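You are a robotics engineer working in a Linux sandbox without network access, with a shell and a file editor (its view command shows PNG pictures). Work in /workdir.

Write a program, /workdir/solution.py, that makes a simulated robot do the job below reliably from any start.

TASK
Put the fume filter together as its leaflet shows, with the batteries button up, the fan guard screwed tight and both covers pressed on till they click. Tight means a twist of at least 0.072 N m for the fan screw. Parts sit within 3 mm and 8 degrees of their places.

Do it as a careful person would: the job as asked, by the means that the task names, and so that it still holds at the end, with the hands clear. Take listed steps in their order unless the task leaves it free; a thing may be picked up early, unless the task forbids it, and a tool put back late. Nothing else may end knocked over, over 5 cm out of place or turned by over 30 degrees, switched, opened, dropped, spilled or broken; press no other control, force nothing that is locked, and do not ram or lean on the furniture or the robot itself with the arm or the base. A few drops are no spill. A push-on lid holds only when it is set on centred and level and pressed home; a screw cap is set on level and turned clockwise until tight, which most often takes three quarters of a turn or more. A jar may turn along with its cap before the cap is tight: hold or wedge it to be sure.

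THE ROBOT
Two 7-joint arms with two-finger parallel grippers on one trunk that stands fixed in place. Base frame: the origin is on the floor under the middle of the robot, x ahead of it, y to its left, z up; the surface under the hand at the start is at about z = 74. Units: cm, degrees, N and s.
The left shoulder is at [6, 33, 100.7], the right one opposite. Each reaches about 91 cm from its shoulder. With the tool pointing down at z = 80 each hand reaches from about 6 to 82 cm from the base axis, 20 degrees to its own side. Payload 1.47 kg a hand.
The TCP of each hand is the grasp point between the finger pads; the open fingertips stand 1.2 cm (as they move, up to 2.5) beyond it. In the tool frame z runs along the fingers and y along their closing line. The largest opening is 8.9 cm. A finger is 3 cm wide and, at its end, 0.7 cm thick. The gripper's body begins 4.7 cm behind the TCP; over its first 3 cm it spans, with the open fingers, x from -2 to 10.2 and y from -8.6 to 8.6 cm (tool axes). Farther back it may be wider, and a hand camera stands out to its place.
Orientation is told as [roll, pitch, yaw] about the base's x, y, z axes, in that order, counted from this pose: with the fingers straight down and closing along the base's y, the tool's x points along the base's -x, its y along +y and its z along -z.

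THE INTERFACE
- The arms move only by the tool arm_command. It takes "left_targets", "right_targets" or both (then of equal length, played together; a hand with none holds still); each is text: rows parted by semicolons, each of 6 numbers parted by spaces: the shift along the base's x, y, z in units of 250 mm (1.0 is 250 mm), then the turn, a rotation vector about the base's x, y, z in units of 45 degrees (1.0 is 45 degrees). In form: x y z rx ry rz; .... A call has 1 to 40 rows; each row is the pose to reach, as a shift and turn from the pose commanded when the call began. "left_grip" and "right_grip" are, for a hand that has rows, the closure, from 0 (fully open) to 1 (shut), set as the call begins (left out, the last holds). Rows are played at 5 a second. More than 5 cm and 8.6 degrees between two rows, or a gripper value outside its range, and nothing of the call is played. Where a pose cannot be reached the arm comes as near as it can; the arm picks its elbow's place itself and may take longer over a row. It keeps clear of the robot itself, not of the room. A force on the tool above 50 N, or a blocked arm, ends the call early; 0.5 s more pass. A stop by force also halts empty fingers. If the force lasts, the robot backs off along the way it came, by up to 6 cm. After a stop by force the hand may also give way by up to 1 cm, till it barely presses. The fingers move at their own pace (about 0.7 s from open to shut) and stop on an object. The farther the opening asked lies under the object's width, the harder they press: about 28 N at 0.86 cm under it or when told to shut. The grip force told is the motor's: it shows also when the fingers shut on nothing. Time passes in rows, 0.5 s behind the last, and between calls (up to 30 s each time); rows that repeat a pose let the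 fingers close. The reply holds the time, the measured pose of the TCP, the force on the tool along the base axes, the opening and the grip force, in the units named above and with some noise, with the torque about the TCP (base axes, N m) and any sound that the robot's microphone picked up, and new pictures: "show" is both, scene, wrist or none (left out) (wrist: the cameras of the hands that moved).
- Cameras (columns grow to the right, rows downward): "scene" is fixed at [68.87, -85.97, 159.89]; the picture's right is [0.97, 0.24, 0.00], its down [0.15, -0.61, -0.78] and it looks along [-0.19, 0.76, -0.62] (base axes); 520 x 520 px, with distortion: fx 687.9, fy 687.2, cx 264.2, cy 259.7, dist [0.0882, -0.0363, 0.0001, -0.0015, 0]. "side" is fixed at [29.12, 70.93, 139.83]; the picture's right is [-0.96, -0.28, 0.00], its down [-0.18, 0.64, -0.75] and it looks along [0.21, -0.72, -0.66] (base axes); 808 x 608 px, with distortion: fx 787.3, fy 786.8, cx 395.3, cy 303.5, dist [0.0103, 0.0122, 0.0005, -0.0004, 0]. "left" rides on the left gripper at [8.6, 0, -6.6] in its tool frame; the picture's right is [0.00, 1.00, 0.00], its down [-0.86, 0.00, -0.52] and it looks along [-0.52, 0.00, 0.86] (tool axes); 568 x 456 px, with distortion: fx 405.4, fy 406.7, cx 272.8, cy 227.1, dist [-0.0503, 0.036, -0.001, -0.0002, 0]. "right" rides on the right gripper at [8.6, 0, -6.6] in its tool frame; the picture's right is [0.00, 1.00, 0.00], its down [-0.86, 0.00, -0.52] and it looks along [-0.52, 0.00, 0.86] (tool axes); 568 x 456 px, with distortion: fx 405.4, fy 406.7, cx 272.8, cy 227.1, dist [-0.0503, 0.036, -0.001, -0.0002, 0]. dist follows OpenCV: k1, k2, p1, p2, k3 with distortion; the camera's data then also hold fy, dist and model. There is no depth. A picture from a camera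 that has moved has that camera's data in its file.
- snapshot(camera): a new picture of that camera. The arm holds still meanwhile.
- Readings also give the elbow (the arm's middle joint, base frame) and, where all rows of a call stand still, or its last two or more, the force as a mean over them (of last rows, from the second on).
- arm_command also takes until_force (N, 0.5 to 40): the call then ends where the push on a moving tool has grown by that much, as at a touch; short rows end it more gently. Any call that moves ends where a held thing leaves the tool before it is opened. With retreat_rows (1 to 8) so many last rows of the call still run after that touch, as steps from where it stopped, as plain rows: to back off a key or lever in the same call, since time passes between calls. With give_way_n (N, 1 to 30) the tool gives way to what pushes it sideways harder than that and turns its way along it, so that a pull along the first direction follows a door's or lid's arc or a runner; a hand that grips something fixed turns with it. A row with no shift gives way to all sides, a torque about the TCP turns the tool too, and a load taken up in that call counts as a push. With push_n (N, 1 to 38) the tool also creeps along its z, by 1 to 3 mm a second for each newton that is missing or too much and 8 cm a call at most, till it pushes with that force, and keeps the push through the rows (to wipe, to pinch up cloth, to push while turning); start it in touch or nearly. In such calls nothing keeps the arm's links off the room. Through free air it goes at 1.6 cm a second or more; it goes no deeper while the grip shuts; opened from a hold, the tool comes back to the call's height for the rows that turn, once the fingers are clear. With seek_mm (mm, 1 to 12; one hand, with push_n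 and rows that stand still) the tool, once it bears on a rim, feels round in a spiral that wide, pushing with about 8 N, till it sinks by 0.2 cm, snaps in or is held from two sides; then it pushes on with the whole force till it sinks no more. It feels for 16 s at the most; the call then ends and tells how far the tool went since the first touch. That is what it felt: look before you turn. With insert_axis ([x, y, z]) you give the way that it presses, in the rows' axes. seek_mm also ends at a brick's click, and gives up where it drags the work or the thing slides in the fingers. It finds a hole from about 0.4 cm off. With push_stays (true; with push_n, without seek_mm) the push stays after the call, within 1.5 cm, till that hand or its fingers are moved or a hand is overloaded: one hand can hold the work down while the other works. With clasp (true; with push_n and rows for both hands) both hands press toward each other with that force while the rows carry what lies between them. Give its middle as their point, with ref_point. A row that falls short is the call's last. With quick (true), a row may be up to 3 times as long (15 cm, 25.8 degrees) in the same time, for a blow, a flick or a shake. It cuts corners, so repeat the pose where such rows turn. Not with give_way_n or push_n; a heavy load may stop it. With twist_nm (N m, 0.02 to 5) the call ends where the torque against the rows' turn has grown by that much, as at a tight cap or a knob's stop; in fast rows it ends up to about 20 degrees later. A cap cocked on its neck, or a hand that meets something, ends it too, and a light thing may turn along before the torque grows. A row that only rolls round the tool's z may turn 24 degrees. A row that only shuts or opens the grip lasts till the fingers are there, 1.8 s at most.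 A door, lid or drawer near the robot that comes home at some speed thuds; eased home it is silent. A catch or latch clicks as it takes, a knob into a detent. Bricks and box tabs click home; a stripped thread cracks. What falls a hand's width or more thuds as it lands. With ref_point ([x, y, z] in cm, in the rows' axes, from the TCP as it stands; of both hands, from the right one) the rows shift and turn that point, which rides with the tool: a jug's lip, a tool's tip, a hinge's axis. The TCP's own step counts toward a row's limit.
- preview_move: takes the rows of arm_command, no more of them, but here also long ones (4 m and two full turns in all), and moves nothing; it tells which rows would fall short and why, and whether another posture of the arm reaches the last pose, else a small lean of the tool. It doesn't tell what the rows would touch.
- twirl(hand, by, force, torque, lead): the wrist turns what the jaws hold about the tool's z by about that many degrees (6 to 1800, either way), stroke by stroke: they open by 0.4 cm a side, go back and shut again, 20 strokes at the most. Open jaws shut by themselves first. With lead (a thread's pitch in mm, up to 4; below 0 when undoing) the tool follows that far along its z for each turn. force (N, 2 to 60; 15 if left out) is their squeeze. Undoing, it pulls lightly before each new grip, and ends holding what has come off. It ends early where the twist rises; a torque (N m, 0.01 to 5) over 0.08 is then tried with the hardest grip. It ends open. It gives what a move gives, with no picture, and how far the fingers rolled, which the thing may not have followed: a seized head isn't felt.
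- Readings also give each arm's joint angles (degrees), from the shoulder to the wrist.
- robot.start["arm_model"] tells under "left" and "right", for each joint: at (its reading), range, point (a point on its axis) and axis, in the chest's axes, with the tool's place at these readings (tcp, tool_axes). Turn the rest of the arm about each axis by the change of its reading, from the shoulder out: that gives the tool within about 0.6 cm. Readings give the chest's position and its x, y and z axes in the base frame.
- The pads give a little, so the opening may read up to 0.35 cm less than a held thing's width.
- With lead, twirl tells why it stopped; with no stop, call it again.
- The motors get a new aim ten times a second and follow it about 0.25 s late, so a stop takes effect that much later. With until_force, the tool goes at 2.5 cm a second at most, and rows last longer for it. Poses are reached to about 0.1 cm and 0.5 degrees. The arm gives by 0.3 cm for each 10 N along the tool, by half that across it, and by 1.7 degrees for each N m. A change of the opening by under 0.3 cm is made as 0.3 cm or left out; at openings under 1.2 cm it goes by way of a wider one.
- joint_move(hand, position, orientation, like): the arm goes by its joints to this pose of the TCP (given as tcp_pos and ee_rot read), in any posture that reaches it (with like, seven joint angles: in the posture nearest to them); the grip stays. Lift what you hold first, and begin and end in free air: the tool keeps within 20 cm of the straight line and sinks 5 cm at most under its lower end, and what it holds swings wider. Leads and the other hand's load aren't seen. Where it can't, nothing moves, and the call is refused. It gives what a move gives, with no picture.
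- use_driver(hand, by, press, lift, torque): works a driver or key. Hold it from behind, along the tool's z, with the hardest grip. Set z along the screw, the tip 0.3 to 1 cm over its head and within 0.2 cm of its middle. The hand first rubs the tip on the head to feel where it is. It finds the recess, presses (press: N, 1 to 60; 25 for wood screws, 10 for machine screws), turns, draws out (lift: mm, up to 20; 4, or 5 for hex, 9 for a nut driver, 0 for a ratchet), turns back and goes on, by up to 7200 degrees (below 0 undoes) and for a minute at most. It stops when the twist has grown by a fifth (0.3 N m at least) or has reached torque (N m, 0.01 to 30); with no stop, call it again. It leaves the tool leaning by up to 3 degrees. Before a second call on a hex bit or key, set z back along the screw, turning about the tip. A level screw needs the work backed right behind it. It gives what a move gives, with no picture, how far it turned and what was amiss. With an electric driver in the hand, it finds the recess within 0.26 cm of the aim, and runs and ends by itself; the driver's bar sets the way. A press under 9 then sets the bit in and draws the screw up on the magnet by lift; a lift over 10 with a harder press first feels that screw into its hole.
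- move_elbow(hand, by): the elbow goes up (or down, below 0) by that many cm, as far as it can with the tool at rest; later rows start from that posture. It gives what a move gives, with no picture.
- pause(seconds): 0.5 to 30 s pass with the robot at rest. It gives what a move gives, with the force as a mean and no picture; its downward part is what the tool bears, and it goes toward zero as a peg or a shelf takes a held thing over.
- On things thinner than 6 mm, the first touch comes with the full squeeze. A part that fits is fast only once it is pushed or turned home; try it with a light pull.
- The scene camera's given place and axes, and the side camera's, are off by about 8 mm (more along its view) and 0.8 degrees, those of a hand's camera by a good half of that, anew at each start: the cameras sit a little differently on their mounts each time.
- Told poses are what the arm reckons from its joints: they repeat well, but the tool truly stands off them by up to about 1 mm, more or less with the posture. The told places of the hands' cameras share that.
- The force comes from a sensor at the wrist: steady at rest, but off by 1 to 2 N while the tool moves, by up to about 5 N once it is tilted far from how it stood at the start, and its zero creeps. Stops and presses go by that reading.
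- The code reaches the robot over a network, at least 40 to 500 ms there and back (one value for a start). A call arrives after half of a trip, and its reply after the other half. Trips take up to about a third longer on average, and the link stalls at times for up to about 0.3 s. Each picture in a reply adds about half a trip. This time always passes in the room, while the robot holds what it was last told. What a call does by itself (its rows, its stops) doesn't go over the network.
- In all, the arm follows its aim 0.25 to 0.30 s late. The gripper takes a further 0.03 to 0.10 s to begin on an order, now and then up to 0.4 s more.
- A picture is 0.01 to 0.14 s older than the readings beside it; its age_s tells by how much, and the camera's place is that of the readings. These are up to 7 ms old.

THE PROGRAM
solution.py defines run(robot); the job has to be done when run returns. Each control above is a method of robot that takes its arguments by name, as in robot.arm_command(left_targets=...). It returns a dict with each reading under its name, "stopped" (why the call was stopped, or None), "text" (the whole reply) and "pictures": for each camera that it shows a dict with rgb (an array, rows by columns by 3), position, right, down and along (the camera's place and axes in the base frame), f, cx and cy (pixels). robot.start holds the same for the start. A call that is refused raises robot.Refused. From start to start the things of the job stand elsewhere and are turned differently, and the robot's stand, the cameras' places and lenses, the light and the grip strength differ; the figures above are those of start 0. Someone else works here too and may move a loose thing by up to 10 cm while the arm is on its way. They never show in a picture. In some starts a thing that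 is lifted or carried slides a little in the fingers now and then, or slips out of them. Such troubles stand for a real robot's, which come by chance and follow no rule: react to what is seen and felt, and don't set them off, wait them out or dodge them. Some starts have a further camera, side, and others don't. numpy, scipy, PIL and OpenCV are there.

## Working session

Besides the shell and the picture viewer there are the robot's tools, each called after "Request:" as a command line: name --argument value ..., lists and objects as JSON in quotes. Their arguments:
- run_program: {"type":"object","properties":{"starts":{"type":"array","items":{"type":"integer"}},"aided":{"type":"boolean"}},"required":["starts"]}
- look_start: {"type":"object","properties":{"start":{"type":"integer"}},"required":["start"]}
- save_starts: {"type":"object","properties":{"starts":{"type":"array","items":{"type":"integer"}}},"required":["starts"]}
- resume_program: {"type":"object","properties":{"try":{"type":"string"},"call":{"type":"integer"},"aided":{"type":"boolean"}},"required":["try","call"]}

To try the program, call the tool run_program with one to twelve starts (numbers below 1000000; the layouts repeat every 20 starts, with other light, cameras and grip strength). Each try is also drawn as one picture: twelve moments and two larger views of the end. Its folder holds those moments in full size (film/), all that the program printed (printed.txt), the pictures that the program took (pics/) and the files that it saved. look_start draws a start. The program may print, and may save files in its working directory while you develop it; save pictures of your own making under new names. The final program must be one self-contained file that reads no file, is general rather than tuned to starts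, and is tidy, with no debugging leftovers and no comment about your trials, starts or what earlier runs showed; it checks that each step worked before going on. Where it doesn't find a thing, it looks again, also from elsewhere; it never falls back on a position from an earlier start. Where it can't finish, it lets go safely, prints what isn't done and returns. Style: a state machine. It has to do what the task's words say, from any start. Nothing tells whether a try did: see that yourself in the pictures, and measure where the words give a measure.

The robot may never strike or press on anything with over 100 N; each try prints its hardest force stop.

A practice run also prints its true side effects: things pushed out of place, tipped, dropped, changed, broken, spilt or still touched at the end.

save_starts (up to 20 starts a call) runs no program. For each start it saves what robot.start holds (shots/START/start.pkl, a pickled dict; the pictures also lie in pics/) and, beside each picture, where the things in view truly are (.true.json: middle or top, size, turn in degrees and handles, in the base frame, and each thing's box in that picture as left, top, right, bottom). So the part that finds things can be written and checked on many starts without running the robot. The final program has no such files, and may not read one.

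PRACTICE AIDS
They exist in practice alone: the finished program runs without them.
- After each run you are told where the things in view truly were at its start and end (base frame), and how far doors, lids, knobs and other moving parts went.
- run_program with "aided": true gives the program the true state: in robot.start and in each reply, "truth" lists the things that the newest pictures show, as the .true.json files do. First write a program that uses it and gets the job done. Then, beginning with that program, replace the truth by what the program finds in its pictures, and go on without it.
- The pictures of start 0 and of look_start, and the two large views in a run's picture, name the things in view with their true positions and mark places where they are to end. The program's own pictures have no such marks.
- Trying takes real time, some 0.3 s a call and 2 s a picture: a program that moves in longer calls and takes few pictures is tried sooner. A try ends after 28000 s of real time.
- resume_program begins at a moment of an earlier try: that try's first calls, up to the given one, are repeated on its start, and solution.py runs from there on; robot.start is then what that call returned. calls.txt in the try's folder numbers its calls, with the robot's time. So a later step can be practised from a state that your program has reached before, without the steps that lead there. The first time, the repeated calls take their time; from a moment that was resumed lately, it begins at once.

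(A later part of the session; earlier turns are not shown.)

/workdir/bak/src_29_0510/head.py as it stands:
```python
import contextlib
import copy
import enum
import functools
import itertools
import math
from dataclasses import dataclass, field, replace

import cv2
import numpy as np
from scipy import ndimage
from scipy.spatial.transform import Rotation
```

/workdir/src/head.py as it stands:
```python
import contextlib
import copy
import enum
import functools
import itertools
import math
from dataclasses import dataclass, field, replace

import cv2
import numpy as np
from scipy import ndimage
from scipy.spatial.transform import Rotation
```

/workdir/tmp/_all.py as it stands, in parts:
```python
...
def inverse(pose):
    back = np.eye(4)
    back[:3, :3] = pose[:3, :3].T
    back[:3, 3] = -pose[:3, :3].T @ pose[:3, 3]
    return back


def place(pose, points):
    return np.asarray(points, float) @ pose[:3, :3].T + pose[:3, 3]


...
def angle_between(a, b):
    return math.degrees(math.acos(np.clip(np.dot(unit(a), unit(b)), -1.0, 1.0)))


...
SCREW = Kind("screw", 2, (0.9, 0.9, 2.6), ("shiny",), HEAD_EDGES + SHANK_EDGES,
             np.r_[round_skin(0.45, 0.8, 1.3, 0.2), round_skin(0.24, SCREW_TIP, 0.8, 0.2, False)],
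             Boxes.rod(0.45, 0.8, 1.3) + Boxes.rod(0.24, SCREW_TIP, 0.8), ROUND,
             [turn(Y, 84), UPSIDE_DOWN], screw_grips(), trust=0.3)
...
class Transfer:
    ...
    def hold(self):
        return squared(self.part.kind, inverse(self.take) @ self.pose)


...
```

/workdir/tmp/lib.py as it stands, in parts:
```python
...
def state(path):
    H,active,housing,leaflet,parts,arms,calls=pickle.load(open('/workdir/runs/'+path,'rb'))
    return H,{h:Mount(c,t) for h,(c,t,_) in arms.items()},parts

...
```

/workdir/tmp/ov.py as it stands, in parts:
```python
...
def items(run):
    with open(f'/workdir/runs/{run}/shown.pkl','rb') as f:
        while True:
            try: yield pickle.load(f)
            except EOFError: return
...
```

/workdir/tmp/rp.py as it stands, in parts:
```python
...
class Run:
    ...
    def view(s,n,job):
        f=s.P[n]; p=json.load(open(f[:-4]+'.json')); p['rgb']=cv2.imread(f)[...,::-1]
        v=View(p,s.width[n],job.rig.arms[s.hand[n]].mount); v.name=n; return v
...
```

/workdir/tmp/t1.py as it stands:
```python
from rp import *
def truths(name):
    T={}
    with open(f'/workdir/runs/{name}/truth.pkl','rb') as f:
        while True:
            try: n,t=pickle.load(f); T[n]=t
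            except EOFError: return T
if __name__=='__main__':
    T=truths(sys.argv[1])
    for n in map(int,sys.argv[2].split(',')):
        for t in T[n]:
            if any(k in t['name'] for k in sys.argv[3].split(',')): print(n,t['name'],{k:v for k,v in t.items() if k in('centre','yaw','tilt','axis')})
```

```bash
cd /workdir/tmp; ./lg 035_start29 424 440 | cut -c1-140; cat > h_d.py <<'EOF'
from t1 import *
import sys
for name in sys.argv[1:]:
    r=Run(name); T=truths(name)
    shown=[x for x in ov.items(name) if x[1]=='hold']
    for n,label,pts,c,width,pose in shown:
        job=r.job(n-1)
        if job.rig.part is None or job.rig.part.kind is not SCREW: continue
        v=r.view(n,job)
        tr=[t for t in T[n] if t['name']=='fan screw']
        if not tr: print(name,n,'no truth'); continue
        t=min(tr,key=lambda t:np.linalg.norm(np.array(t['centre'])-pose[:3,3]))
        hs=[t for t in T[n] if 'housing' in t['name']]
        off=np.r_[job.world.housing[:2,3]-np.array(hs[0]['centre'][:2]),job.world.housing[2,3]-78.5] if hs else np.zeros(3)
        c=place(inverse(v.tool),np.array(t['centre'])+off)
        print(name,n,job.state.name,'planned',job.rig.hold[:3,3].round(2),'fit',(inverse(v.tool)@pose)[:3,3].round(2),'true',c.round(2),'tilt',t.get('tilt'),'model tilt',round(angle_between(pose[:3,2],Z)))
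EOF
OMP_NUM_THREADS=1 timeout 500 python3 h_d.py 035_start29 035_start37 035_start38 035_start32
```

```text
 #424 l n=2 {uf: 2} p=[39.47 5.55 77.53] r=[0.0 56.0 -90.7] f=[0.9 0.0 0.7] w=2.69 row 2: TOUCH 
at take [-0.08 0.02 0.04 -0.13 -0.04 0.12]
 #425 l n=1 {'grip': 1.0} p=[39.47 5.55 77.53] r=[0.0 56.0 -90.7] f=[1.1 -0.2 0.2] w=0.87 
 #426 l n=2 p=[39.46 5.57 80.59] r=[0.0 56.0 -90.6] f=[0.9 -0.3 0.3] w=0.87 
== FIT @426 screw setbacks=0.5 cpu=151 wall=1135
 #427 l n=22 p=[56.44 1.96 87.22] r=[-0.4 -27.6 -180.0] f=[0.4 0.7 -0.1] w=0.87 
 #428 look left
 #429 l n=3 {uf: 5} p=[56.44 1.95 84.66] r=[-0.5 -27.7 -179.9] f=[0.5 0.3 0.5] w=0.87 
 #430 look left
hold screw [-0.13 -0.02 0.2 -0.05 -0. 0. ] 0.47 0.75 106 SLID
housing [-0.01 -0.03 0. 0. -0. -0.34] 0.8 401
guard [ 0. -0.05 -0. 0.08 0.01 0.06] 0.94 92
 #431 l n=1 {uf: 4} p=[56.28 1.63 84.53] r=[-0.1 -28.3 179.9] f=[0.6 0.6 0.4] w=0.87 
 #432 l n=1 {uf: 4} p=[56.26 1.31 84.31] r=[0.0 -27.8 179.3] f=[0.7 0.8 0.0] w=0.87 
 #433 l n=25 {uf: 2} p=[56.24 1.26 83.96] r=[0.0 -27.8 179.3] f=[0.4 0.7 0.8] w=0.87 row 10: TOUCH 
 #434 l n=20 {uf: 2} p=[56.22 1.27 83.96] r=[0.0 -27.9 179.3] f=[0.4 0.7 1.2] w=0.87 row 4: TOUCH 
gauge 0.46 [-0.66 -0.03 0.86 0.01 0. -0. ] 0.6
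 #435 l n=2 p=[56.2 1.33 84.86] r=[0.0 -27.8 179.4] f=[0.9 0.9 0.2] w=0.87 
 #436 l n=1 {uf: 4} p=[56.55 1.45 84.66] r=[0.1 -27.8 179.3] f=[0.5 0.8 0.2] w=0.87 
 #437 l n=1 {uf: 4} p=[56.76 1.65 84.38] r=[-0.1 -28.3 179.9] f=[0.4 0.1 0.0] w=0.87 
 #438 l n=1 {uf: 4} p=[57.2 1.91 84.18] r=[0.0 -27.8 179.8] f=[0.3 0.7 0.2] w=0.87 
aimed [ 0.04 0.05 0.95 -0.01 -0.18 0.15]
 #439 l n=9 {uf: 2} p=[57.21 1.84 83.95] r=[0.0 -27.8 179.8] f=[0.5 0.6 1.1] w=0.87 row 9: TOUCH 
 #440 l n=5 {uf: 2} p=[57.22 1.86 83.95] r=[0.0 -27.9 179.3] f=[0.5 1.0 1.2] w=0.87 row 5: TOUCH 
lowered [ 0.05 0.03 0.72 -0.01 -0.08 -0.35]
035_start29 399 SET_DOWN planned [2.26 0.   2.15] fit [2.03 0.05 1.99] true [1.96 0.09 2.22] tilt 84 model tilt 84
035_start29 430 FIT planned [-0.67 -0.    3.16] fit [-0.65 -0.02  2.91] true [-0.68 -0.02  3.09] tilt 2 model tilt 1
035_start29 430 FIT planned [-0.67 -0.    3.16] fit [-1.31 -0.05  3.78] true [-0.68 -0.02  3.09] tilt 2 model tilt 1
035_start29 517 SET_DOWN planned [ 2.32 -0.    2.16] fit [2.33 0.01 2.16] true [ 2.33 -0.03  2.28] tilt 83 model tilt 84
035_start29 562 SET_DOWN planned [ 1.   -0.    2.15] fit [1.03 0.02 2.16] true [ 1.04 -0.02  2.21] tilt 83 model tilt 84
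035_start29 570 SET_DOWN planned [1.03 0.02 2.16] fit [1.01 0.03 2.15] true [ 1.04 -0.04  2.23] tilt 84 model tilt 84
035_start29 634 FIT planned [-0.65 -0.    3.19] fit [-0.65  0.    3.18] true [-0.77 -0.01  2.95] tilt 0 model tilt 0
035_start37 344 FIT planned [-0.68  0.    3.15] fit [-0.68 -0.01  3.14] true [-0.69  0.05  3.25] tilt 1 model tilt 0
035_start37 344 FIT planned [-0.68  0.    3.15] fit [-0.71 -0.01  3.19] true [-0.69  0.05  3.25] tilt 1 model tilt 0
035_start37 501 FIT planned [-0.61  0.    3.11] fit [-0.63  0.    3.08] true [-0.57 -0.02  3.1 ] tilt 3 model tilt 0
035_start38 305 SET_DOWN planned [0.25 0.   2.15] fit [ 0.24 -0.02  2.15] true [0.28 0.02 2.18] tilt 83 model tilt 84
035_start38 340 FIT planned [-0.66  0.    3.16] fit [-0.64  0.02  3.18] true [-0.62  0.01  3.22] tilt 2 model tilt 0
035_start38 388 SET_DOWN planned [ 1.01 -0.    2.15] fit [ 0.59 -0.03  2.26] true [1.   0.02 2.22] tilt 83 model tilt 84
035_start38 425 FIT planned [-0.57 -0.    3.13] fit [-0.57  0.    3.12] true [-0.42 -0.    3.19] tilt 2 model tilt 0
035_start32 290 FIT planned [-0.64  0.    3.13] fit [-0.63 -0.01  3.14] true [-0.64 -0.09  3.18] tilt 1 model tilt 0
035_start32 318 SET_DOWN planned [-0.22 -0.    2.15] fit [-0.3   0.04  1.78] true [-0.43  0.15  2.18] tilt 84 model tilt 84
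035_start32 350 FIT planned [-0.64  0.    3.2 ] fit [-0.62  0.01  3.23] true [-0.64  0.08  3.13] tilt 3 model tilt 0
```

```bash
cd /workdir/tmp; sed -n '/^class View/,/^class Edges/p' ../src/c_vision.py; cat hd.py; ./lg 035_start37 300 560 n | cut -c1-130 | grep -v "^housing\|^guard"
```

```text
class View:
    """One picture of a hand camera, with where it was taken."""

    def __init__(self, picture, width, mount):
        self.width, self.mount, self.shades = width, mount, None
        self.rgb = picture["rgb"].astype(np.float32)
        self.soft = cv2.GaussianBlur(self.rgb, (0, 0), 1.0)
        self.told = frame(picture["along"], picture["down"], picture["position"])
        self.focal = np.array([picture["f"], picture.get("fy", picture["f"])])
        self.centre = np.array([picture["cx"], picture["cy"]])
        self.dist = np.array(picture.get("dist", np.zeros(5)), float)
        self.size = np.array(self.rgb.shape[1::-1])

    @property
    def pose(self):
        return self.mount.base @ self.told @ self.mount.camera

    @property
    def tool(self):
        return self.mount.base @ self.told @ inverse(LENS) @ self.mount.tool

    @property
    def eye(self):
        return self.pose[:3, 3]

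    def project(self, points, camera=None):
        local = place(inverse(self.pose if camera is None else camera), points)
        flat = np.clip(local[..., :2] / np.maximum(local[..., 2:], 0.5), -1.5, 1.5)
        x, y = flat[..., 0], flat[..., 1]
        k1, k2, p1, p2, k3 = self.dist
        r2 = x * x + y * y
        radial = 1 + r2 * (k1 + r2 * (k2 + r2 * k3))
        bent = np.stack([x * radial + 2 * p1 * x * y + p2 * (r2 + 2 * x * x),
                         y * radial + 2 * p2 * x * y + p1 * (r2 + 2 * y * y)], -1)
        return bent * self.focal + self.centre

    def rays(self, pixels):
        matrix = np.array([[self.focal[0], 0, self.centre[0]],
                           [0, self.focal[1], self.centre[1]], [0, 0, 1]])
        flat = cv2.undistortPoints(np.reshape(pixels, (-1, 1, 2)).astype(float), matrix, self.dist)
        return unit(np.c_[flat[:, 0], np.ones(len(flat))]) @ self.pose[:3, :3].T

    def on_level(self, pixels, height):
        """Where the pixels' rays meet a level plane."""
        rays = self.rays(pixels)
        return self.eye + rays * (height - self.eye[2]) / np.minimum(rays[:, 2:], -0.05)

    def sample(self, pixels, image=None):
        pixels = pixels.astype(np.float32)
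        return cv2.remap(self.rgb if image is None else image, pixels[..., 0], pixels[..., 1],
                         cv2.INTER_LINEAR, borderMode=cv2.BORDER_REPLICATE)

    def inside(self, pixels, border=4):
        return ((pixels > border) & (pixels < self.size - 1 - border)).all(-1)

    def fingers(self, margin=0.2):
        width = round(self.width + 0.2, 2)  # their inner faces are known better than the rest
        inner, tip = width / 2, fingertip(width)
        links = Boxes.spanning(*((-1.6, 1.6, side * inner, side * (inner + 2), tip - 6, tip - 3.5)
                                 for side in (-1, 1)))
        return (finger_boxes(width) + links).grown(margin).at(self.tool)

    def as_from(self, other):
        """This picture as if it were taken from another's place: true for what the hand holds."""
        twin = copy.copy(self)
        twin.told = other.told
        return twin

    def outline(self, boxes):
        """A mask of the pixels that the boxes cover."""
        mask = np.zeros(self.rgb.shape[:2], np.uint8)
        for corners in self.project(boxes.corners()):
            cv2.fillConvexPoly(mask, cv2.convexHull(np.round(corners).astype(np.int32)), 1)
        return mask

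    def free(self):
        """A mask of the pixels that the hand's own fingers leave free."""
        return 1 - self.outline(self.fingers())

    @property
    def tint(self):
        """How much greener and how much bluer than red each pixel is."""
        logs = np.log(self.soft + 4)
        return logs[..., 1:] - logs[..., :1]

    def slopes(self):
        """For each of eight directions, how clearly the picture changes along it, from -1 to 1."""
        logs = np.log(self.soft + 20)
        across, down = (cv2.Sobel(logs, -1, dx, 1 - dx, scale=0.125) for dx in (1, 0))
        steep = np.array([np.sqrt(((x * across + y * down) ** 2).mean(2))
                          for x, y, _ in compass(16)[:8].astype(np.float32)])
        steep *= (steep / (steep.max(0) + 1e-6)) ** 6
        clear = np.array([cv2.GaussianBlur(layer / (layer + 0.02), (0, 0), 1.2) for layer in steep])
        return (clear - 0.6 * clear.mean(0)).astype(np.float16)

    def ground(self):
        """The rays of every fourth pixel, as a picture."""
        columns, rows = np.meshgrid(*(np.arange(1.5, end, 4) for end in self.size))
        return self.rays(np.stack([columns, rows], -1)).reshape(*rows.shape, 3)

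    def covered(self, boxes):
        """A coarse mask of the pixels that boxes cover, however far these reach out of the picture."""
        hidden = boxes.hide(self.eye, self.eye + 200 * self.ground.reshape(-1, 3))
        return cv2.resize(hidden.reshape(self.ground.shape[:2]).astype(np.float32), self.size) > 0.5


class Edges:
"""dataset of hold checks"""
from rp import *
def cases(names):
    for name in names:
        R=Run(name); truth={}
        if os.path.exists(f'/workdir/runs/{name}/truth.pkl'):
            with open(f'/workdir/runs/{name}/truth.pkl','rb') as f:
                while True:
                    try: n,t=pickle.load(f); truth[n]=t
                    except EOFError: break
        holds=R.noted('hold '); lows=R.noted('lowered [')
        for (a,st,_),(b,prev) in zip(R.states[1:],[(y[0],x[1]) for x,y in zip(R.states,R.states[2:])]):
            if st not in ('FIT','SET_DOWN','DRIVE') or prev!='TAKE': continue
            h=[(n,l) for n,l in holds if a<n<=b]
            if not h: continue
            n,l=h[0]; job=R.job(a,st)
            v=np.array(l[l.index('[')+1:l.index(']')].split(),float)
            low=[float(x[x.index('[')+1:-1].split()[2]) for m,x in lows if n<m<=(h[1][0] if len(h)>1 else b)]
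            yield dict(run=name,n=n,job=job,views=[R.view(k,job) for k in R.looks(n-2,n)],old=v,low=low,state=st,truth=truth.get(n),R=R)
sight [ 0.03 0.04 -0.02 -0.01 0. -0.03] 0.99
sight [-0.02 0.02 -0.02 0. 0. -0.01] 0.91
at take [ 0.09 0.02 -0.06 0.06 0.07 -0.08]
== FIT @305 fan guard setbacks=0.5 cpu=65 wall=695
hold fan guard [-0.17 -0. -0.1 -0.09 -0.1 -0.01] 0.21 0.87 632 SLID
gauge 0.07 [-0.04 0. 0.07 -0.1 -0.58 -0.06] 0.8
aimed [-0.05 0.05 0.78 0.25 0.04 -0.01]
lowered [ 0.05 0.04 0.59 -0.15 0.24 -0. ]
sought [ 0.42 0.01 0. -0.04 0.44 -1.9 ] : it sank and bears again or is held from two sides; the commanded pose is now the measure
lowered [ 0.44 0.01 0. -0.04 0.44 -1.9 ]
== CHECK @325 fan guard setbacks=0.5 cpu=68 wall=792
seated? [-0.06 0.12 -0.05 0.28 -0.12 -1.62] 0.74
== PLAN @326 screw setbacks=0 cpu=69 wall=793
plan screw right FIT tilt 28 w 0.9 2.7 cost 1.16 [ -3.33 -14.21 -3.24 66.99 63.55 -74.36] [ 5.5 2.7 2.3 -0. -0. -90. ]
== TAKE @326 screw setbacks=0 cpu=69 wall=794
sight [-0.04 -0.14 -0. -0. -0. -5. ] 0.76
sight [-0.06 0.02 0. 0. 0. 6.75] 0.76
at take [-0.05 0.02 0.04 -0.04 -0. -0.12]
== FIT @340 screw setbacks=0 cpu=70 wall=830
hold screw [-0. -0.01 0.01 -0.04 0. -0. ] 0.56 0.76 100 SLID
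gauge 0.03 [-0.03 0.01 0.05 0.05 0. -0.02] 0.59
aimed [ 0.06 0.03 0.99 0.04 0.03 -0.1 ]
lowered [ 0.05 0.03 0.09 0.04 0.03 -0.1 ]
lowered [ 0.09 0.01 -0.05 0.04 0.03 -0. ]
== CHECK @358 screw setbacks=0 cpu=71 wall=900
hole 1.49
== PLAN @359 screw setbacks=0 cpu=71 wall=902
plan screw left FIT tilt 28 w 0.9 2.7 cost 2.08 [-27.29 -7.32 -2.71 -32.01 23.29 104.31] [ 5.5 -2.7 2.3 -0. 0. 90. ]
== TAKE @359 screw setbacks=0 cpu=72 wall=902
sight [ 0.64 -0.08 0. -0. -0. -9.75] 0.4
== PLAN @364 screw setbacks=0.5 cpu=72 wall=912
plan screw left FIT tilt 28 w 0.9 2.7 cost 3.99 [-27.22 -6.67 -2.71 -31.07 20.52 80.54] [ 5.5 -2.7 2.3 -0. 0. 90. ]
== TAKE @364 screw setbacks=0.5 cpu=72 wall=912
sight [ 0.12 -0.16 0. -0. 0. -1.75] 0.58
sight [-0.12 0.08 0. -0. -0. 1.25] 0.3
at take [-0.02 -0.01 0.3 0.12 -0.04 -0.38]
TROUBLE the fingers missed the part
== RECOVER @374 screw setbacks=1.5 cpu=73 wall=935
== LOCATE @376 screw setbacks=1.5 cpu=73 wall=938
inspect screw (([-23.94 -20.49 -3.09 -92.74 13.22 137.6 ]) (0.76))
inspect screw (([-26.2 -7.09 -2.97 38.47 50.1 -67.91]) (0.78))
inspect screw (([-23.92 -20.52 -3.17 -92.87 13.03 137.78]) (0.8))
inspect screw (([-41.17 -26.24 -3.64 105.83 78.27 -61.51]) (0.58))
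inspect screw (([-28.19 -20.96 -2.12 -34.12 11.14 140.23]) (0.47))
inspect screw (([-28.76 -21.12 -2.51 -3.37 21.84 17.74]) (0.25))
== SURVEY @433 screw setbacks=1.5 cpu=215 wall=1249
found screw [ 6.34 8.67 -3.24 105.29 26.08 -116.96] 0.91
inspect screw (([ 6.37 8.68 -3.24 103.96 27.93 -115.48]) (0.78))
== PLAN @462 screw setbacks=1.5 cpu=226 wall=1325
plan screw right SET_DOWN tilt 84 w 0.9 3.7 cost 3.19 [ 6.37 8.68 -3.24 103.96 27.93 -115.48] [ 0. -12. -3.24 64.84 64.84 -72.01]
== TAKE @462 screw setbacks=1.5 cpu=229 wall=1329
sight [0.04 0.02 0. 0. 0. 0.75] 0.88
sight [ 0.02 -0.02 -0. 0. 0. -2. ] 0.99
at take [ 0.02 -0.06 0.08 0.09 -0.2 0.04]
== SET_DOWN @473 screw setbacks=1.5 cpu=230 wall=1363
TROUBLE the part has left the fingers
== RECOVER @474 screw setbacks=2.5 cpu=230 wall=1369
== LOCATE @475 screw setbacks=2.5 cpu=230 wall=1371
inspect screw (([ -1.3 -12.75 -3.24 32.72 79.42 -36.26]) (0.47))
== PLAN @484 screw setbacks=2.5 cpu=241 wall=1401
plan screw left FIT tilt 33 w 0.9 2.7 cost 1.57 [ -1.3 -12.75 -3.24 32.72 79.42 -36.26] [ 5.5 -2.7 2.3 -0. 0. 90. ]
== TAKE @484 screw setbacks=2.5 cpu=241 wall=1401
sight [ 0.08 0.14 -0. -0. 0. 2. ] 0.69
sight [-0.04 -0.09 -0. 0. -0. -2.75] 0.83
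at take [-0.07 0.02 0.05 0.09 0.32 0.07]
== FIT @497 screw setbacks=2.5 cpu=242 wall=1448
hold screw [0. 0. 0.04 0.01 0. 0. ] 0.41 0.5 106
aimed [-0.02 0.02 0.94 0.05 0.17 0.03]
lowered [ 0.11 -0.04 0.06 -0.29 -0.33 -0.49]
lowered [ 0.07 -0.03 0.37 -0.29 -0.23 -0.49]
== CHECK @512 screw setbacks=2.5 cpu=243 wall=1517
hole 1.05
== PLAN @513 screwdriver setbacks=0 cpu=243 wall=1519
plan screwdriver right DRIVE tilt 0 w 3.3 5.1 cost 0.24 [ 26.53 -9.54 1.15 0.93 0.03 105.64] [ 26.5 -9.5 1.15 0. 0. 105.65]
== TAKE @513 screwdriver setbacks=0 cpu=243 wall=1519
sight [-0.4 0.03 -0.01 -0.58 1.64 -9.86] 0.4
sight [-0.12 0.24 0.12 1.12 0.6 -4.39] 0.36
at take [-0.06 0.04 -0.02 0.01 -0.01 0.03]
== DRIVE @523 screwdriver setbacks=0 cpu=244 wall=1536
hold screwdriver [-0.09 0.01 -0. -0.15 -0.08 -4.76] 0.41 0.43 238
hole 1.64
driver hold [-0.02 0.01 3.17 -0.15 -0.07 -4.76]
 tip [5.81 2.04 2.7 ]
hold screwdriver [-0.07 -0.01 0. 0.22 -0.17 0.61] 0.38 0.55 240
hole 1.46
driver hold [-0.1 -0. 3.17 0.07 -0.23 -4.16]
31.0
stopped: the twist has grown tip [6.07 2.24 1.6 ]
hold screwdriver [-0.03 -0. -0.41 -0.2 -5.26 0.14] 0.22 0.57 206 SLID
hold screwdriver [-0. -0.01 0. 0.06 -0.05 4.63] 0.62 0.58 206 SLID
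== FIT @551 screwdriver setbacks=0 cpu=265 wall=1945
hold screwdriver [-0. -0. -0. 0.1 -0.09 0.37] 0.58 0.58 208 SLID
gauge 0.09 [-0.09 0. 0.08 0.05 0.3 -0. ] 0.54
```

```bash
cd /workdir/tmp; ./lg 035_start37 523 720 | cut -c1-200 | grep -v "^housing\|^guard\|look \|joint_mov" | grep -v "^ #[0-9]* r n=[0-9]* {uf\|^ #[0-9]* r n=[0-9]* p="; grep -n "use_drive" /workdir/runs/035_start37/log.txt | cut -c1-600
```

```text
== DRIVE @523 screwdriver setbacks=0 cpu=244 wall=1536
hold screwdriver [-0.09 0.01 -0. -0.15 -0.08 -4.76] 0.41 0.43 238
hole 1.64
driver hold [-0.02 0.01 3.17 -0.15 -0.07 -4.76]
 #531 r use_drive n=1 {'by': 3600 'press': 10 'lift': 4 'torque': 0.11} p=[53.78 -3.26 89.02] r=[-0.6 2.6 32.6] f=[0.0 0.5 -0.7] w=3.48 {'turned': 614.0}
 tip [5.81 2.04 2.7 ]
hold screwdriver [-0.07 -0.01 0. 0.22 -0.17 0.61] 0.38 0.55 240
hole 1.46
driver hold [-0.1 -0. 3.17 0.07 -0.23 -4.16]
 #541 r use_drive n=1 {'by': 3600 'press': 10 'lift': 4 'torque': 0.11} p=[53.96 -3.3 87.9] r=[-0.2 5.3 54.0] f=[-0.1 -0.2 0.3] w=3.36 has grown {'turned': 931.0}
31.0
stopped: the twist has grown tip [6.07 2.24 1.6 ]
hold screwdriver [-0.03 -0. -0.41 -0.2 -5.26 0.14] 0.22 0.57 206 SLID
hold screwdriver [-0. -0.01 0. 0.06 -0.05 4.63] 0.62 0.58 206 SLID
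== FIT @551 screwdriver setbacks=0 cpu=265 wall=1945
hold screwdriver [-0. -0. -0. 0.1 -0.09 0.37] 0.58 0.58 208 SLID
gauge 0.09 [-0.09 0. 0.08 0.05 0.3 -0. ] 0.54
aimed [-0.03 0.04 3.22 -0.13 0.05 0.43]
lowered [-0.01 0.01 2.8 -0.03 -0.65 -0.13]
 #567 r n=1 {'push_n': 8 'seek_mm': 5} p=[41.75 -24.01 82.43] r=[0.7 4.3 -73.6] f=[-0.8 -0.4 0.9] w=3.36 row 1: it sank and bears again or is held from two sides {'the right tool went since 
sought [ 0.04 0.03 0. -0.9 -0.49 0.11] : it sank and bears again or is held from two sides; the commanded pose is now the measured one
lowered [ 0.05 0.04 0. -0.78 -0.56 0.1 ]
 #570 r n=1 {'grip': 0.532} p=[41.76 -24.01 82.43] r=[0.8 4.4 -73.6] f=[-0.4 0.0 0.3] w=4.16
== CHECK @571 screwdriver setbacks=0 cpu=270 wall=2017
seated? [26.42 -9.46 1.17 -0.19 -1.4 14.2 ] 0.37
hole 1.51
hole 1.54
hole 1.24
hole 1.26
hole 1.56
hole 1.16
hole 1.41
hole 1.54
== PLAN @590 screwdriver setbacks=1 cpu=275 wall=2053
plan screwdriver right DRIVE tilt 0 w 3.3 5.1 cost 0.3 [26.42 -9.46 1.17 -0.19 -1.4 14.2 ] [26.5 -9.5 1.15 0. 0. 14.2 ]
== TAKE @590 screwdriver setbacks=1 cpu=275 wall=2053
 #591 r n=1 {'grip': 0.426} p=[48.21 -3.26 89.48] r=[0.0 10.2 -179.9] f=[0.0 0.6 0.5] w=5.08
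sight [ 0.02 0.07 0.07 0.59 -0.82 0.97] 0.58
sight [ 0.07 -0. 0.05 0.13 0.19 -0.04] 0.5
at take [ 0.07 -0.02 0.06 -0.26 0.05 -0.15]
 #597 r n=1 {'grip': 1.0} p=[41.99 -23.97 82.79] r=[0.6 0.5 -165.1] f=[-0.1 0.3 0.3] w=3.16
== DRIVE @598 screwdriver setbacks=1 cpu=276 wall=2066
hold screwdriver [-0.06 -0. 0.01 -0.27 -0.31 -1.11] 0.65 0.57 206
hole 1.54
driver hold [-0.14 0.01 3.09 -0.49 -0.07 88.89]
 #606 r use_drive n=1 {'by': 3600 'press': 10 'lift': 4 'torque': 0.11} p=[54.13 -3.3 88.25] r=[-0.6 1.7 -133.5] f=[-0.8 0.6 0.6] w=3.16 has grown {'turned': 4.0}
.0
stopped: the twist has grown tip [5.48 2.75 2. ]
hold screwdriver [-0.01 -0.01 0.01 0.03 0.01 0.68] 0.63 0.64 204
hole 1.44
driver hold [-0.15 -0.01 3.1 -0.46 -0.08 89.56]
 #616 r use_drive n=1 {'by': 3600 'press': 10 'lift': 4 'torque': 0.11} p=[48.42 -3.44 89.06] r=[-0.2 1.4 67.3] f=[-0.7 0.1 -0.7] w=3.16 {'turned': 281.0}
 tip [ 5.68 -3.05 2.8 ]
hold screwdriver [-0.02 -0. 0.01 0.02 -0.37 -0.29] 0.67 0.65 204
hole 1.56
driver hold [-0.18 -0.01 3.11 -0.74 -0.38 89.26]
 #626 r use_drive n=1 {'by': 3600 'press': 10 'lift': 4 'torque': 0.11} p=[48.52 -3.55 88.89] r=[-0.1 2.9 73.4] f=[-0.1 0.3 -0.6] w=3.16 {'turned': 978.0}
 tip [ 5.95 -2.94 2.62]
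hold screwdriver [-0.08 -0.01 -0. 0.06 0. -7.29] 0.49 0.43 196
hole 1.37
driver hold [-0.26 0.01 3.11 -0.7 -0.37 81.97]
 #636 r use_drive n=1 {'by': 3600 'press': 10 'lift': 4 'torque': 0.11} p=[48.37 -3.95 88.6] r=[0.4 6.6 42.9] f=[-0.5 -0.2 -0.5] w=3.08 {'turned': 676.0}
 tip [ 6.52 -3.52 2.35]
hold screwdriver [-0.26 0.01 -0.31 0.01 -3.97 0.07] 0.25 0.62 190 SLID
== FIT @642 screwdriver setbacks=1 cpu=302 wall=2576
hold screwdriver [ 0.01 -0. -0.01 0.05 0.08 -1.17] 0.64 0.63 190 SLID
gauge -0.07 [ 0.06 -0. -0.06 0.02 -0.22 -0.01] 0.65
aimed [-0.04 -0.05 3.31 0.35 -0.16 -0.02]
lowered [-0.04 -0.06 1.36 0.34 -0.06 -0.02]
 #659 r n=1 {'push_n': 8 'seek_mm': 5} p=[42.89 -24.76 82.3] r=[-0.8 4.7 -172.5] f=[-4.0 4.6 4.7] w=3.08 {'the right tool went since the first touch': [0.54 -0.45 -0.02]}
sought [ 0.54 -0.49 -0.02 0.53 0.07 2.2 ]
lowered [ 0.53 -0.5 -0.02 0.65 -0.12 2.31]
 #662 r n=1 {'grip': 0.564} p=[42.91 -25.03 82.31] r=[-0.1 4.9 -172.4] f=[-0.5 0.2 0.0] w=3.88
== CHECK @663 screwdriver setbacks=1 cpu=307 wall=2691
seated? [26.82 -9.12 1.13 -3.55 4.05 13.38] 0.43
hole 1.18
hole 1.31
hole 1.11
hole 1.17
== PLAN @673 screwdriver setbacks=2 cpu=310 wall=2712
plan screwdriver right DRIVE tilt 0 w 3.3 5.1 cost 0.46 [26.82 -9.12 1.13 -3.55 4.05 13.38] [26.5 -9.5 1.15 0. 0. 13.51]
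== TAKE @673 screwdriver setbacks=2 cpu=310 wall=2712
 #674 r n=1 {'grip': 0.426} p=[48.18 -3.24 89.44] r=[0.0 10.0 180.0] f=[-0.7 0.3 0.4] w=5.08
sight [-0.22 0.32 0.04 -1.89 -0.91 1.84] 0.46
sight [ 0.1 -0.02 0.09 -0.8 -0.09 1.43] 0.49
at take [-0.01 0.03 0.04 0.34 0.26 -0.06]
 #680 r n=1 {'grip': 1.0} p=[42.82 -24.82 82.8] r=[-1.6 -2.9 -162.8] f=[-0.8 0.0 0.3] w=3.16
== DRIVE @681 screwdriver setbacks=2 cpu=310 wall=2728
hold screwdriver [-0.1 -0.01 -0. 0.23 0.1 -1.54] 0.64 0.58 204
hole 1.25
driver hold [-0.11 -0.02 3.11 0.05 -0.29 88.46]
 #689 r use_drive n=1 {'by': 3600 'press': 10 'lift': 4 'torque': 0.11} p=[48.93 -3.62 88.28] r=[0.6 0.7 -155.7] f=[-0.5 -0.1 1.5] w=3.16 has grown {'turned': 4.0}
ped: the twist has grown tip [ 5.53 -2.69 2.01]
== FIT @691 screwdriver setbacks=2 cpu=315 wall=2796
hold screwdriver [-0.01 0.01 0. 0.01 -0.07 -0.85] 0.64 0.6 200
aimed [-0.03 0.02 3.31 0.13 -0.43 -0.02]
lowered [-0.01 0.03 0.14 0.11 -0.33 -0.12]
 #702 r n=1 {'grip': 0.555} p=[42.45 -24.68 82.83] r=[0.2 0.5 -168.2] f=[-0.5 -0.2 0.3] w=3.96
== CHECK @703 screwdriver setbacks=2 cpu=319 wall=2831
seated? [26.47 -9.67 1.15 2.01 -0.26 13.31] 0.53
== PLAN @704 blue cover setbacks=0 cpu=320 wall=2832
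plan blue cover left FIT tilt 0 w 5.7 7.5 cost 1.23 [-12.33 -14.94 -2.42 0.07 -0.07 135.55] [ -2.1 0. 1.2 0. 0. 180. ]
== TAKE @704 blue cover setbacks=0 cpu=320 wall=2832
 #706 l n=1 {'grip': 0.156} p=[27.82 49.77 105.03] r=[-0.1 0.0 59.9] f=[1.3 -1.3 -0.2] w=7.48
sight [ 0.18 0.13 -0.01 -0. 0. -0.01] 0.82
 #709 l n=7 {uf: 4} p=[36.41 13.95 78.06] r=[0.2 0.0 46.3] f=[1.2 -1.1 -0.1] w=7.48
sight [-0.01 0.03 -0.03 -0.01 0.01 0.01] 0.53
 #711 l n=2 {uf: 4} p=[36.43 14.09 77.49] r=[-0.3 0.0 45.9] f=[1.2 -1.3 -0.2] w=7.48
at take [-0.05 0.03 0. 0.32 0.08 0.28]
 #712 l n=1 {'grip': 0.46} p=[36.41 14.11 77.49] r=[-0.3 0.0 45.9] f=[1.3 -1.2 0.0] w=5.76
 #713 l n=2 p=[36.42 14.1 80.5] r=[-0.3 0.0 45.8] f=[1.1 -1.1 -0.4] w=5.76
== FIT @713 blue cover setbacks=0 cpu=320 wall=2848
 #714 l n=11 p=[51.48 3.81 86.58] r=[-0.1 0.2 90.7] f=[1.2 -1.1 -0.6] w=5.72
 #716 l n=3 {uf: 5} p=[51.46 3.81 84.15] r=[-0.1 0.2 90.7] f=[1.3 -1.3 -0.4] w=5.72
hold blue cover [-0.34 0. 0.14 -0.06 1.88 0.1 ] 0.34 0.94 222 SLID
 #718 l n=1 {uf: 4} p=[51.75 3.66 84.01] r=[0.1 -1.2 90.7] f=[1.1 -1.5 -0.6] w=5.72
 #719 l n=1 {uf: 4} p=[52.05 3.38 84.14] r=[-0.2 -1.6 90.2] f=[1.2 -1.1 -0.5] w=5.72
 #720 l n=27 {uf: 2} p=[52.1 3.38 83.36] r=[-0.2 -1.6 90.2] f=[1.3 -1.2 0.3] w=5.72 row 17: TOUCH
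755:  #531 t=1239.3 r use_drive n=1 {'by': 3600, 'press': 10, 'lift': 4, 'torque': 0.11} p=[53.78, -3.26, 89.02] r=[-0.6, 2.6, 32.6] f=[0.0, 0.5, -0.7] w=3.48 j=[49, 25, -20, 98, 9, 61, 174]  {'turned': 614.0}
771:  #541 t=1319.4 r use_drive n=1 {'by': 3600, 'press': 10, 'lift': 4, 'torque': 0.11} p=[53.96, -3.3, 87.9] r=[-0.2, 5.3, 54.0] f=[-0.1, -0.2, 0.3] w=3.36 j=[52, 28, -24, 95, 10, 64, 152] has grown {'turned': 931.0}
880:  #606 t=1469.3 r use_drive n=1 {'by': 3600, 'press': 10, 'lift': 4, 'torque': 0.11} p=[54.13, -3.3, 88.25] r=[-0.6, 1.7, -133.5] f=[-0.8, 0.6, 0.6] w=3.16 j=[28, 22, 4, 103, 0, 54, -15] has grown {'turned': 4.0}
897:  #616 t=1540.0 r use_drive n=1 {'by': 3600, 'press': 10, 'lift': 4, 'torque': 0.11} p=[48.42, -3.44, 89.06] r=[-0.2, 1.4, 67.3] f=[-0.7, 0.1, -0.7] w=3.16 j=[49, 15, -15, 112, 3, 55, 145]  {'turned': 281.0}
913:  #626 t=1618.5 r use_drive n=1 {'by': 3600, 'press': 10, 'lift': 4, 'torque': 0.11} p=[48.52, -3.55, 88.89] r=[-0.1, 2.9, 73.4] f=[-0.1, 0.3, -0.6] w=3.16 j=[42, 15, -8, 111, 0, 56, 142]  {'turned': 978.0}
929:  #636 t=1685.5 r use_drive n=1 {'by': 3600, 'press': 10, 'lift': 4, 'torque': 0.11} p=[48.37, -3.95, 88.6] r=[0.4, 6.6, 42.9] f=[-0.5, -0.2, -0.5] w=3.08 j=[51, 19, -18, 106, 6, 62, 168]  {'turned': 676.0}
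1015:  #689 t=1823.1 r use_drive n=1 {'by': 3600, 'press': 10, 'lift': 4, 'torque': 0.11} p=[48.93, -3.62, 88.28] r=[0.6, 0.7, -155.7] f=[-0.5, -0.1, 1.5] w=3.16 j=[31, 14, 4, 113, -2, 52, 12] has grown {'turned': 4.0}
```

```bash
cd /workdir/tmp; cat lib.py ed.py; cat t_plan3.py; ls ../shots | tr '\n' ' '
```

```text
import glob,sys,pickle,json,os
_src=''.join(open(f).read() for f in ['/workdir/src/head.py']+sorted(glob.glob('/workdir/src/[a-z]_*.py')))
_src+=open('/workdir/tmp/dev.py').read()+'\ndef note(*a): VERBOSE[0] and print(*a)\ndef show(*a): pass\nVERBOSE=[False]\n'
open('/workdir/tmp/_all.py','w').write(_src)
from _all import *
from mont import mont
np.set_printoptions(precision=3,suppress=True,linewidth=200)
def tool_of(r,h):
    T=shift(*r[h+'_tcp_pos']); T[:3,:3]=Rotation.from_euler('xyz',r[h+'_ee_rot'],degrees=True).as_matrix()@DOWN[:3,:3]; return T
def bgr(v): return np.ascontiguousarray(v.rgb[...,::-1]).astype(np.uint8)
def load_views(run,mounts=None,width=OPEN):
    mounts=mounts if mounts is not None else {h:Mount() for h in HANDS}
    out=[]
    for f in sorted(glob.glob(f'/workdir/runs/{run}/pics/*.png'),key=lambda f:(int(os.path.basename(f).split('_')[0]),f)):
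        n,h=os.path.basename(f)[:-4].split('_')
        if h not in HANDS or int(n)==0: continue
        p=json.load(open(f[:-4]+'.json')); p['rgb']=cv2.imread(f)[...,::-1]
        v=View(p,width,mounts[h]); v.hand=h; v.name=f'{n}{h[0]}'; out.append(v)
    return out
SHORT={'blue cartridge cover':'blue cover','carbon cartridge':'carbon','fan guard':'guard','fan screw':'screw','filter fan':'fan','fume filter housing':'H','fume filter parts board':'B','green battery':'battery','green battery cover':'green cover','stubby screwdriver':'driver','yellow dust filter':'yellow','fume filter leaflet':'L'}
def truth(start):
    T={}
    for f in glob.glob(f'/workdir/shots/{start%20}/pics/*.true.json'):
        for t in json.load(open(f))['things']:
            if t['name'] in SHORT: T[(t['name'],tuple(t['centre']))]=dict(t,kind=SHORT[t['name']])
    return list(T.values())
def calibrated(run):
    cal=pickle.load(open('/workdir/tmp/cal2.pkl','rb'))
    return load_views(run,{h:Mount(*cal[run,h][:2]) for h in HANDS}),{h:cal[run,h][2] for h in HANDS}
def draw(v,edges,pose,im=None,S=1,col=(0,0,255),screens=Boxes()):
    im=cv2.resize(bgr(v),None,fx=S,fy=S,interpolation=cv2.INTER_CUBIC) if im is None else im
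    m=find_marks(v,edges,pose,2,screens)
    for q in (v.project(place(pose,m.points))+.5)*S-.5: cv2.circle(im,tuple((q*16).astype(int)),12,col,-1,16,4)
    return im
def crop(im,c,r):
    return cv2.getRectSubPix(im,(2*r,2*r),(float(c[0]),float(c[1])))
def gamma(im,g=.7): return (255*(im/255.)**g).astype(np.uint8)
KIND={'driver':DRIVER,'battery':BATTERY,'yellow':FILTER,'carbon':CARTRIDGE,'fan':FAN,'guard':GUARD,'blue cover':BLUE_COVER,'green cover':GREEN_COVER,'screw':SCREW}
def world_of(st,rng=np.random.default_rng(0)):
    T=truth(st); w=World(); H=[t for t in T if t['kind']=='H'][0]['centre']
    w.housing=shift(H[0],H[1],78.5)@turn(Z,-90); w.leaflet=w.housing@shift(0,14.0,TABLE_TOP)@turn(X,62)
    for t in T:
        if t['kind'] in KIND and 'size' in t and t['kind']!='driver':
            k=KIND[t['kind']]; P=shift(*t['centre'])@turn(Z,t['yaw'])
            if k is SCREW: P=shift(*t['centre'][:2],75.25)@turn(Z,rng.uniform(0,360))@turn(Y,83)
            elif k is BATTERY and t['tilt']>5: P=shift(*t['centre'])@turn(Z,0 if t['tilt']<80 else 180)@turn(Y,t['tilt'])
            elif k is CARTRIDGE and t['tilt']>5: P=P@turn(Y,t['tilt'])
            elif t['tilt']>5:
                c=place(inverse(w.housing),t['centre']); out=w.housing[:3,:3]@(X if abs(c[0])-33>c[1]-11 else Y)
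                P=shift(*t['centre'])@turn(np.cross(Z,out),t['tilt'])@turn(Z,t['yaw'])
            w.parts.append(Part(k,P))
    return w

def state(path):
    H,active,housing,leaflet,parts,arms,calls=pickle.load(open('/workdir/runs/'+path,'rb'))
    return H,{h:Mount(c,t) for h,(c,t,_) in arms.items()},parts

def surveyed(st):
    run=os.path.basename(glob.glob(f'/workdir/runs/02[01]_start{st}')[0])
    H,out=pickle.load(open(f'/workdir/runs/{run}/cal.pkl','rb'))
    V=load_views(run,{h:Mount(*out[h][:4]) for h in HANDS})
    w=World(); w.housing=H
    return w,V[7:11]+V[17:21],V[1:7]+V[11:17]
SURVEYED=[s for s in range(20) if s not in (10,11)]
def six(pose): return np.r_[pose[:3, 3], rotation_vector(pose)].round(2)
def closeups(st):
    V,H=calibrated(f'008_start{st}')
    for h in HANDS:
        vs=[v for v in V if v.hand==h]
        deck=place(H[h],[[(x,y,0) for x in range(-8,3) for y in (-3.3,3.3)]])
        vs[0].mount.white=np.median([v.sample(v.project(deck),v.tint)[0] for v in vs[:10] if v.inside(v.project(deck)).all()],(0,1))
        vs[0].mount.base=H['right']@inverse(H[h])
    w=World(); w.housing=H['right']; w.leaflet=w.housing@shift(0,14.5,TABLE_TOP)@turn(X,62)
    return w,V
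def sub(f,a,b,n=1):
    p='/workdir/src/'+f; s=open(p).read(); assert s.count(a)>=1,(f,a); open(p,'w').write(s.replace(a,b,n))
def between(f,a,z,b):
    """replace from the start of a up to (not including) z"""
    p='/workdir/src/'+f; s=open(p).read(); i=s.index(a); j=s.index(z,i+1) if z else len(s); open(p,'w').write(s[:i]+b+s[j:])
from dls import *
import time
from multiprocessing import Pool
SEATS=[(BATTERY,shift(WELL_X,-WELL_Y,-.6)),(BATTERY,shift(WELL_X,WELL_Y,-.6)),(FILTER,shift(-4.4,0,-.6)),(CARTRIDGE,shift(-2.5,0,-.6)),(CARTRIDGE,shift(-.3,0,-.6)),(FAN,shift(5.5,0,.7)),(GUARD,shift(5.5,0,1.28)),(SCREW,shift(5.5,-2.7,2.3)),(SCREW,shift(5.5,2.7,2.3)),(BLUE_COVER,shift(-2.1,0,1.2)),(GREEN_COVER,shift(-7.4,0,1.2))]
def one(st):
    w,S,C=surveyed(st); w.leaflet=spot_leaflet(S,w.housing); w.parts.append(Part(DRIVER,w.housing@STAND,True))
    f=f'/workdir/tmp/world_{st}.pkl'
    if os.path.exists(f): w.parts+=[Part([k for k in KINDS if k.name==n][0],P) for n,P in pickle.load(open(f,'rb'))]
    else:
        for k in KINDS[1:]:
            for n in range(k.count):
                e=Search(w,k,S).best(False)
                if e and e[1]>.25:
                    P=e[0] if e[0][2,2]>-.3 or k is SCREW else e[0]@UPSIDE_DOWN
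                    w.parts.append(Part(k,P))
        pickle.dump([(p.kind.name,p.pose) for p in w.parts[1:]],open(f,'wb'))
    tools={h:placed_at(facing(h,60),(28,SIDE[h]*50,105)) for h in HANDS}; out=[]; t0=time.time()
    for kind,seat in SEATS:
        parts=[p for p in w.parts if p.kind is kind and not p.fitted]
        if not parts: continue
        p=parts[0]; s=kind.name[:3]+':'; t1=time.time()
        for k in range(4):
            pl=Planner(w,p,tools); t=pl.fitting(seat); done=t is not None
            t=t or pl.staging(seat)
            if not t: s+='FAIL'; break
            sp=pl.spaces[t.hand]; put=w.housing@t.goal@inverse(t.hold)
            r1=sp.route(tools[t.hand],pl.hover(t.take,t.opening),t.opening); r2=sp.route(raised(t.take,3),raised(put,5),t.grip.width,kind.boxes.at(t.hold))
            s+=t.hand[0].upper() if done else t.hand[0]+f'({angle_between(t.take[:3,2],-Z):.0f})'
            s+=('' if r1 else '!1')+('' if r2 else '!2')
            if r1:
                a=tools[t.hand]; n=0
                for leg in r1: n+=len(sp.swings(a,leg,t.opening)); a=leg[-1]
                s+=f'{n}'
            if r2:
                Q=track(t.hand,posture(t.hand,raised(t.take,3))[0],sum(r2,[])); m=np.abs(Q[:,2]).max()
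                if m>45: s+=f'<j3 {m:.0f}>'
                if ((Q<LIM[:,0])|(Q>LIM[:,1])).any(): s+='LIM'+str(np.flatnonzero(((Q<LIM[:,0])|(Q>LIM[:,1])).any(0))+1)
            p.pose=put@t.hold; tools[t.hand]=raised(put,5)
            if done: break
        if time.time()-t1>4: s+=f'[{time.time()-t1:.0f}s]'
        p.fitted=True; p.pose=w.housing@seat
        if kind is SCREW: p.pose=raised(p.pose,-1)
        out.append(s)
    return f"{st} {' '.join(out)} {time.time()-t0:.0f}"
with Pool(2,maxtasksperchild=1) as p:
    for l in p.imap(one,list(map(int,sys.argv[1:])) or SURVEYED): print(l,flush=True)
0 1 10 11 12 13 14 15 16 17 18 19 2 3 4 5 6 7 8 9 
```

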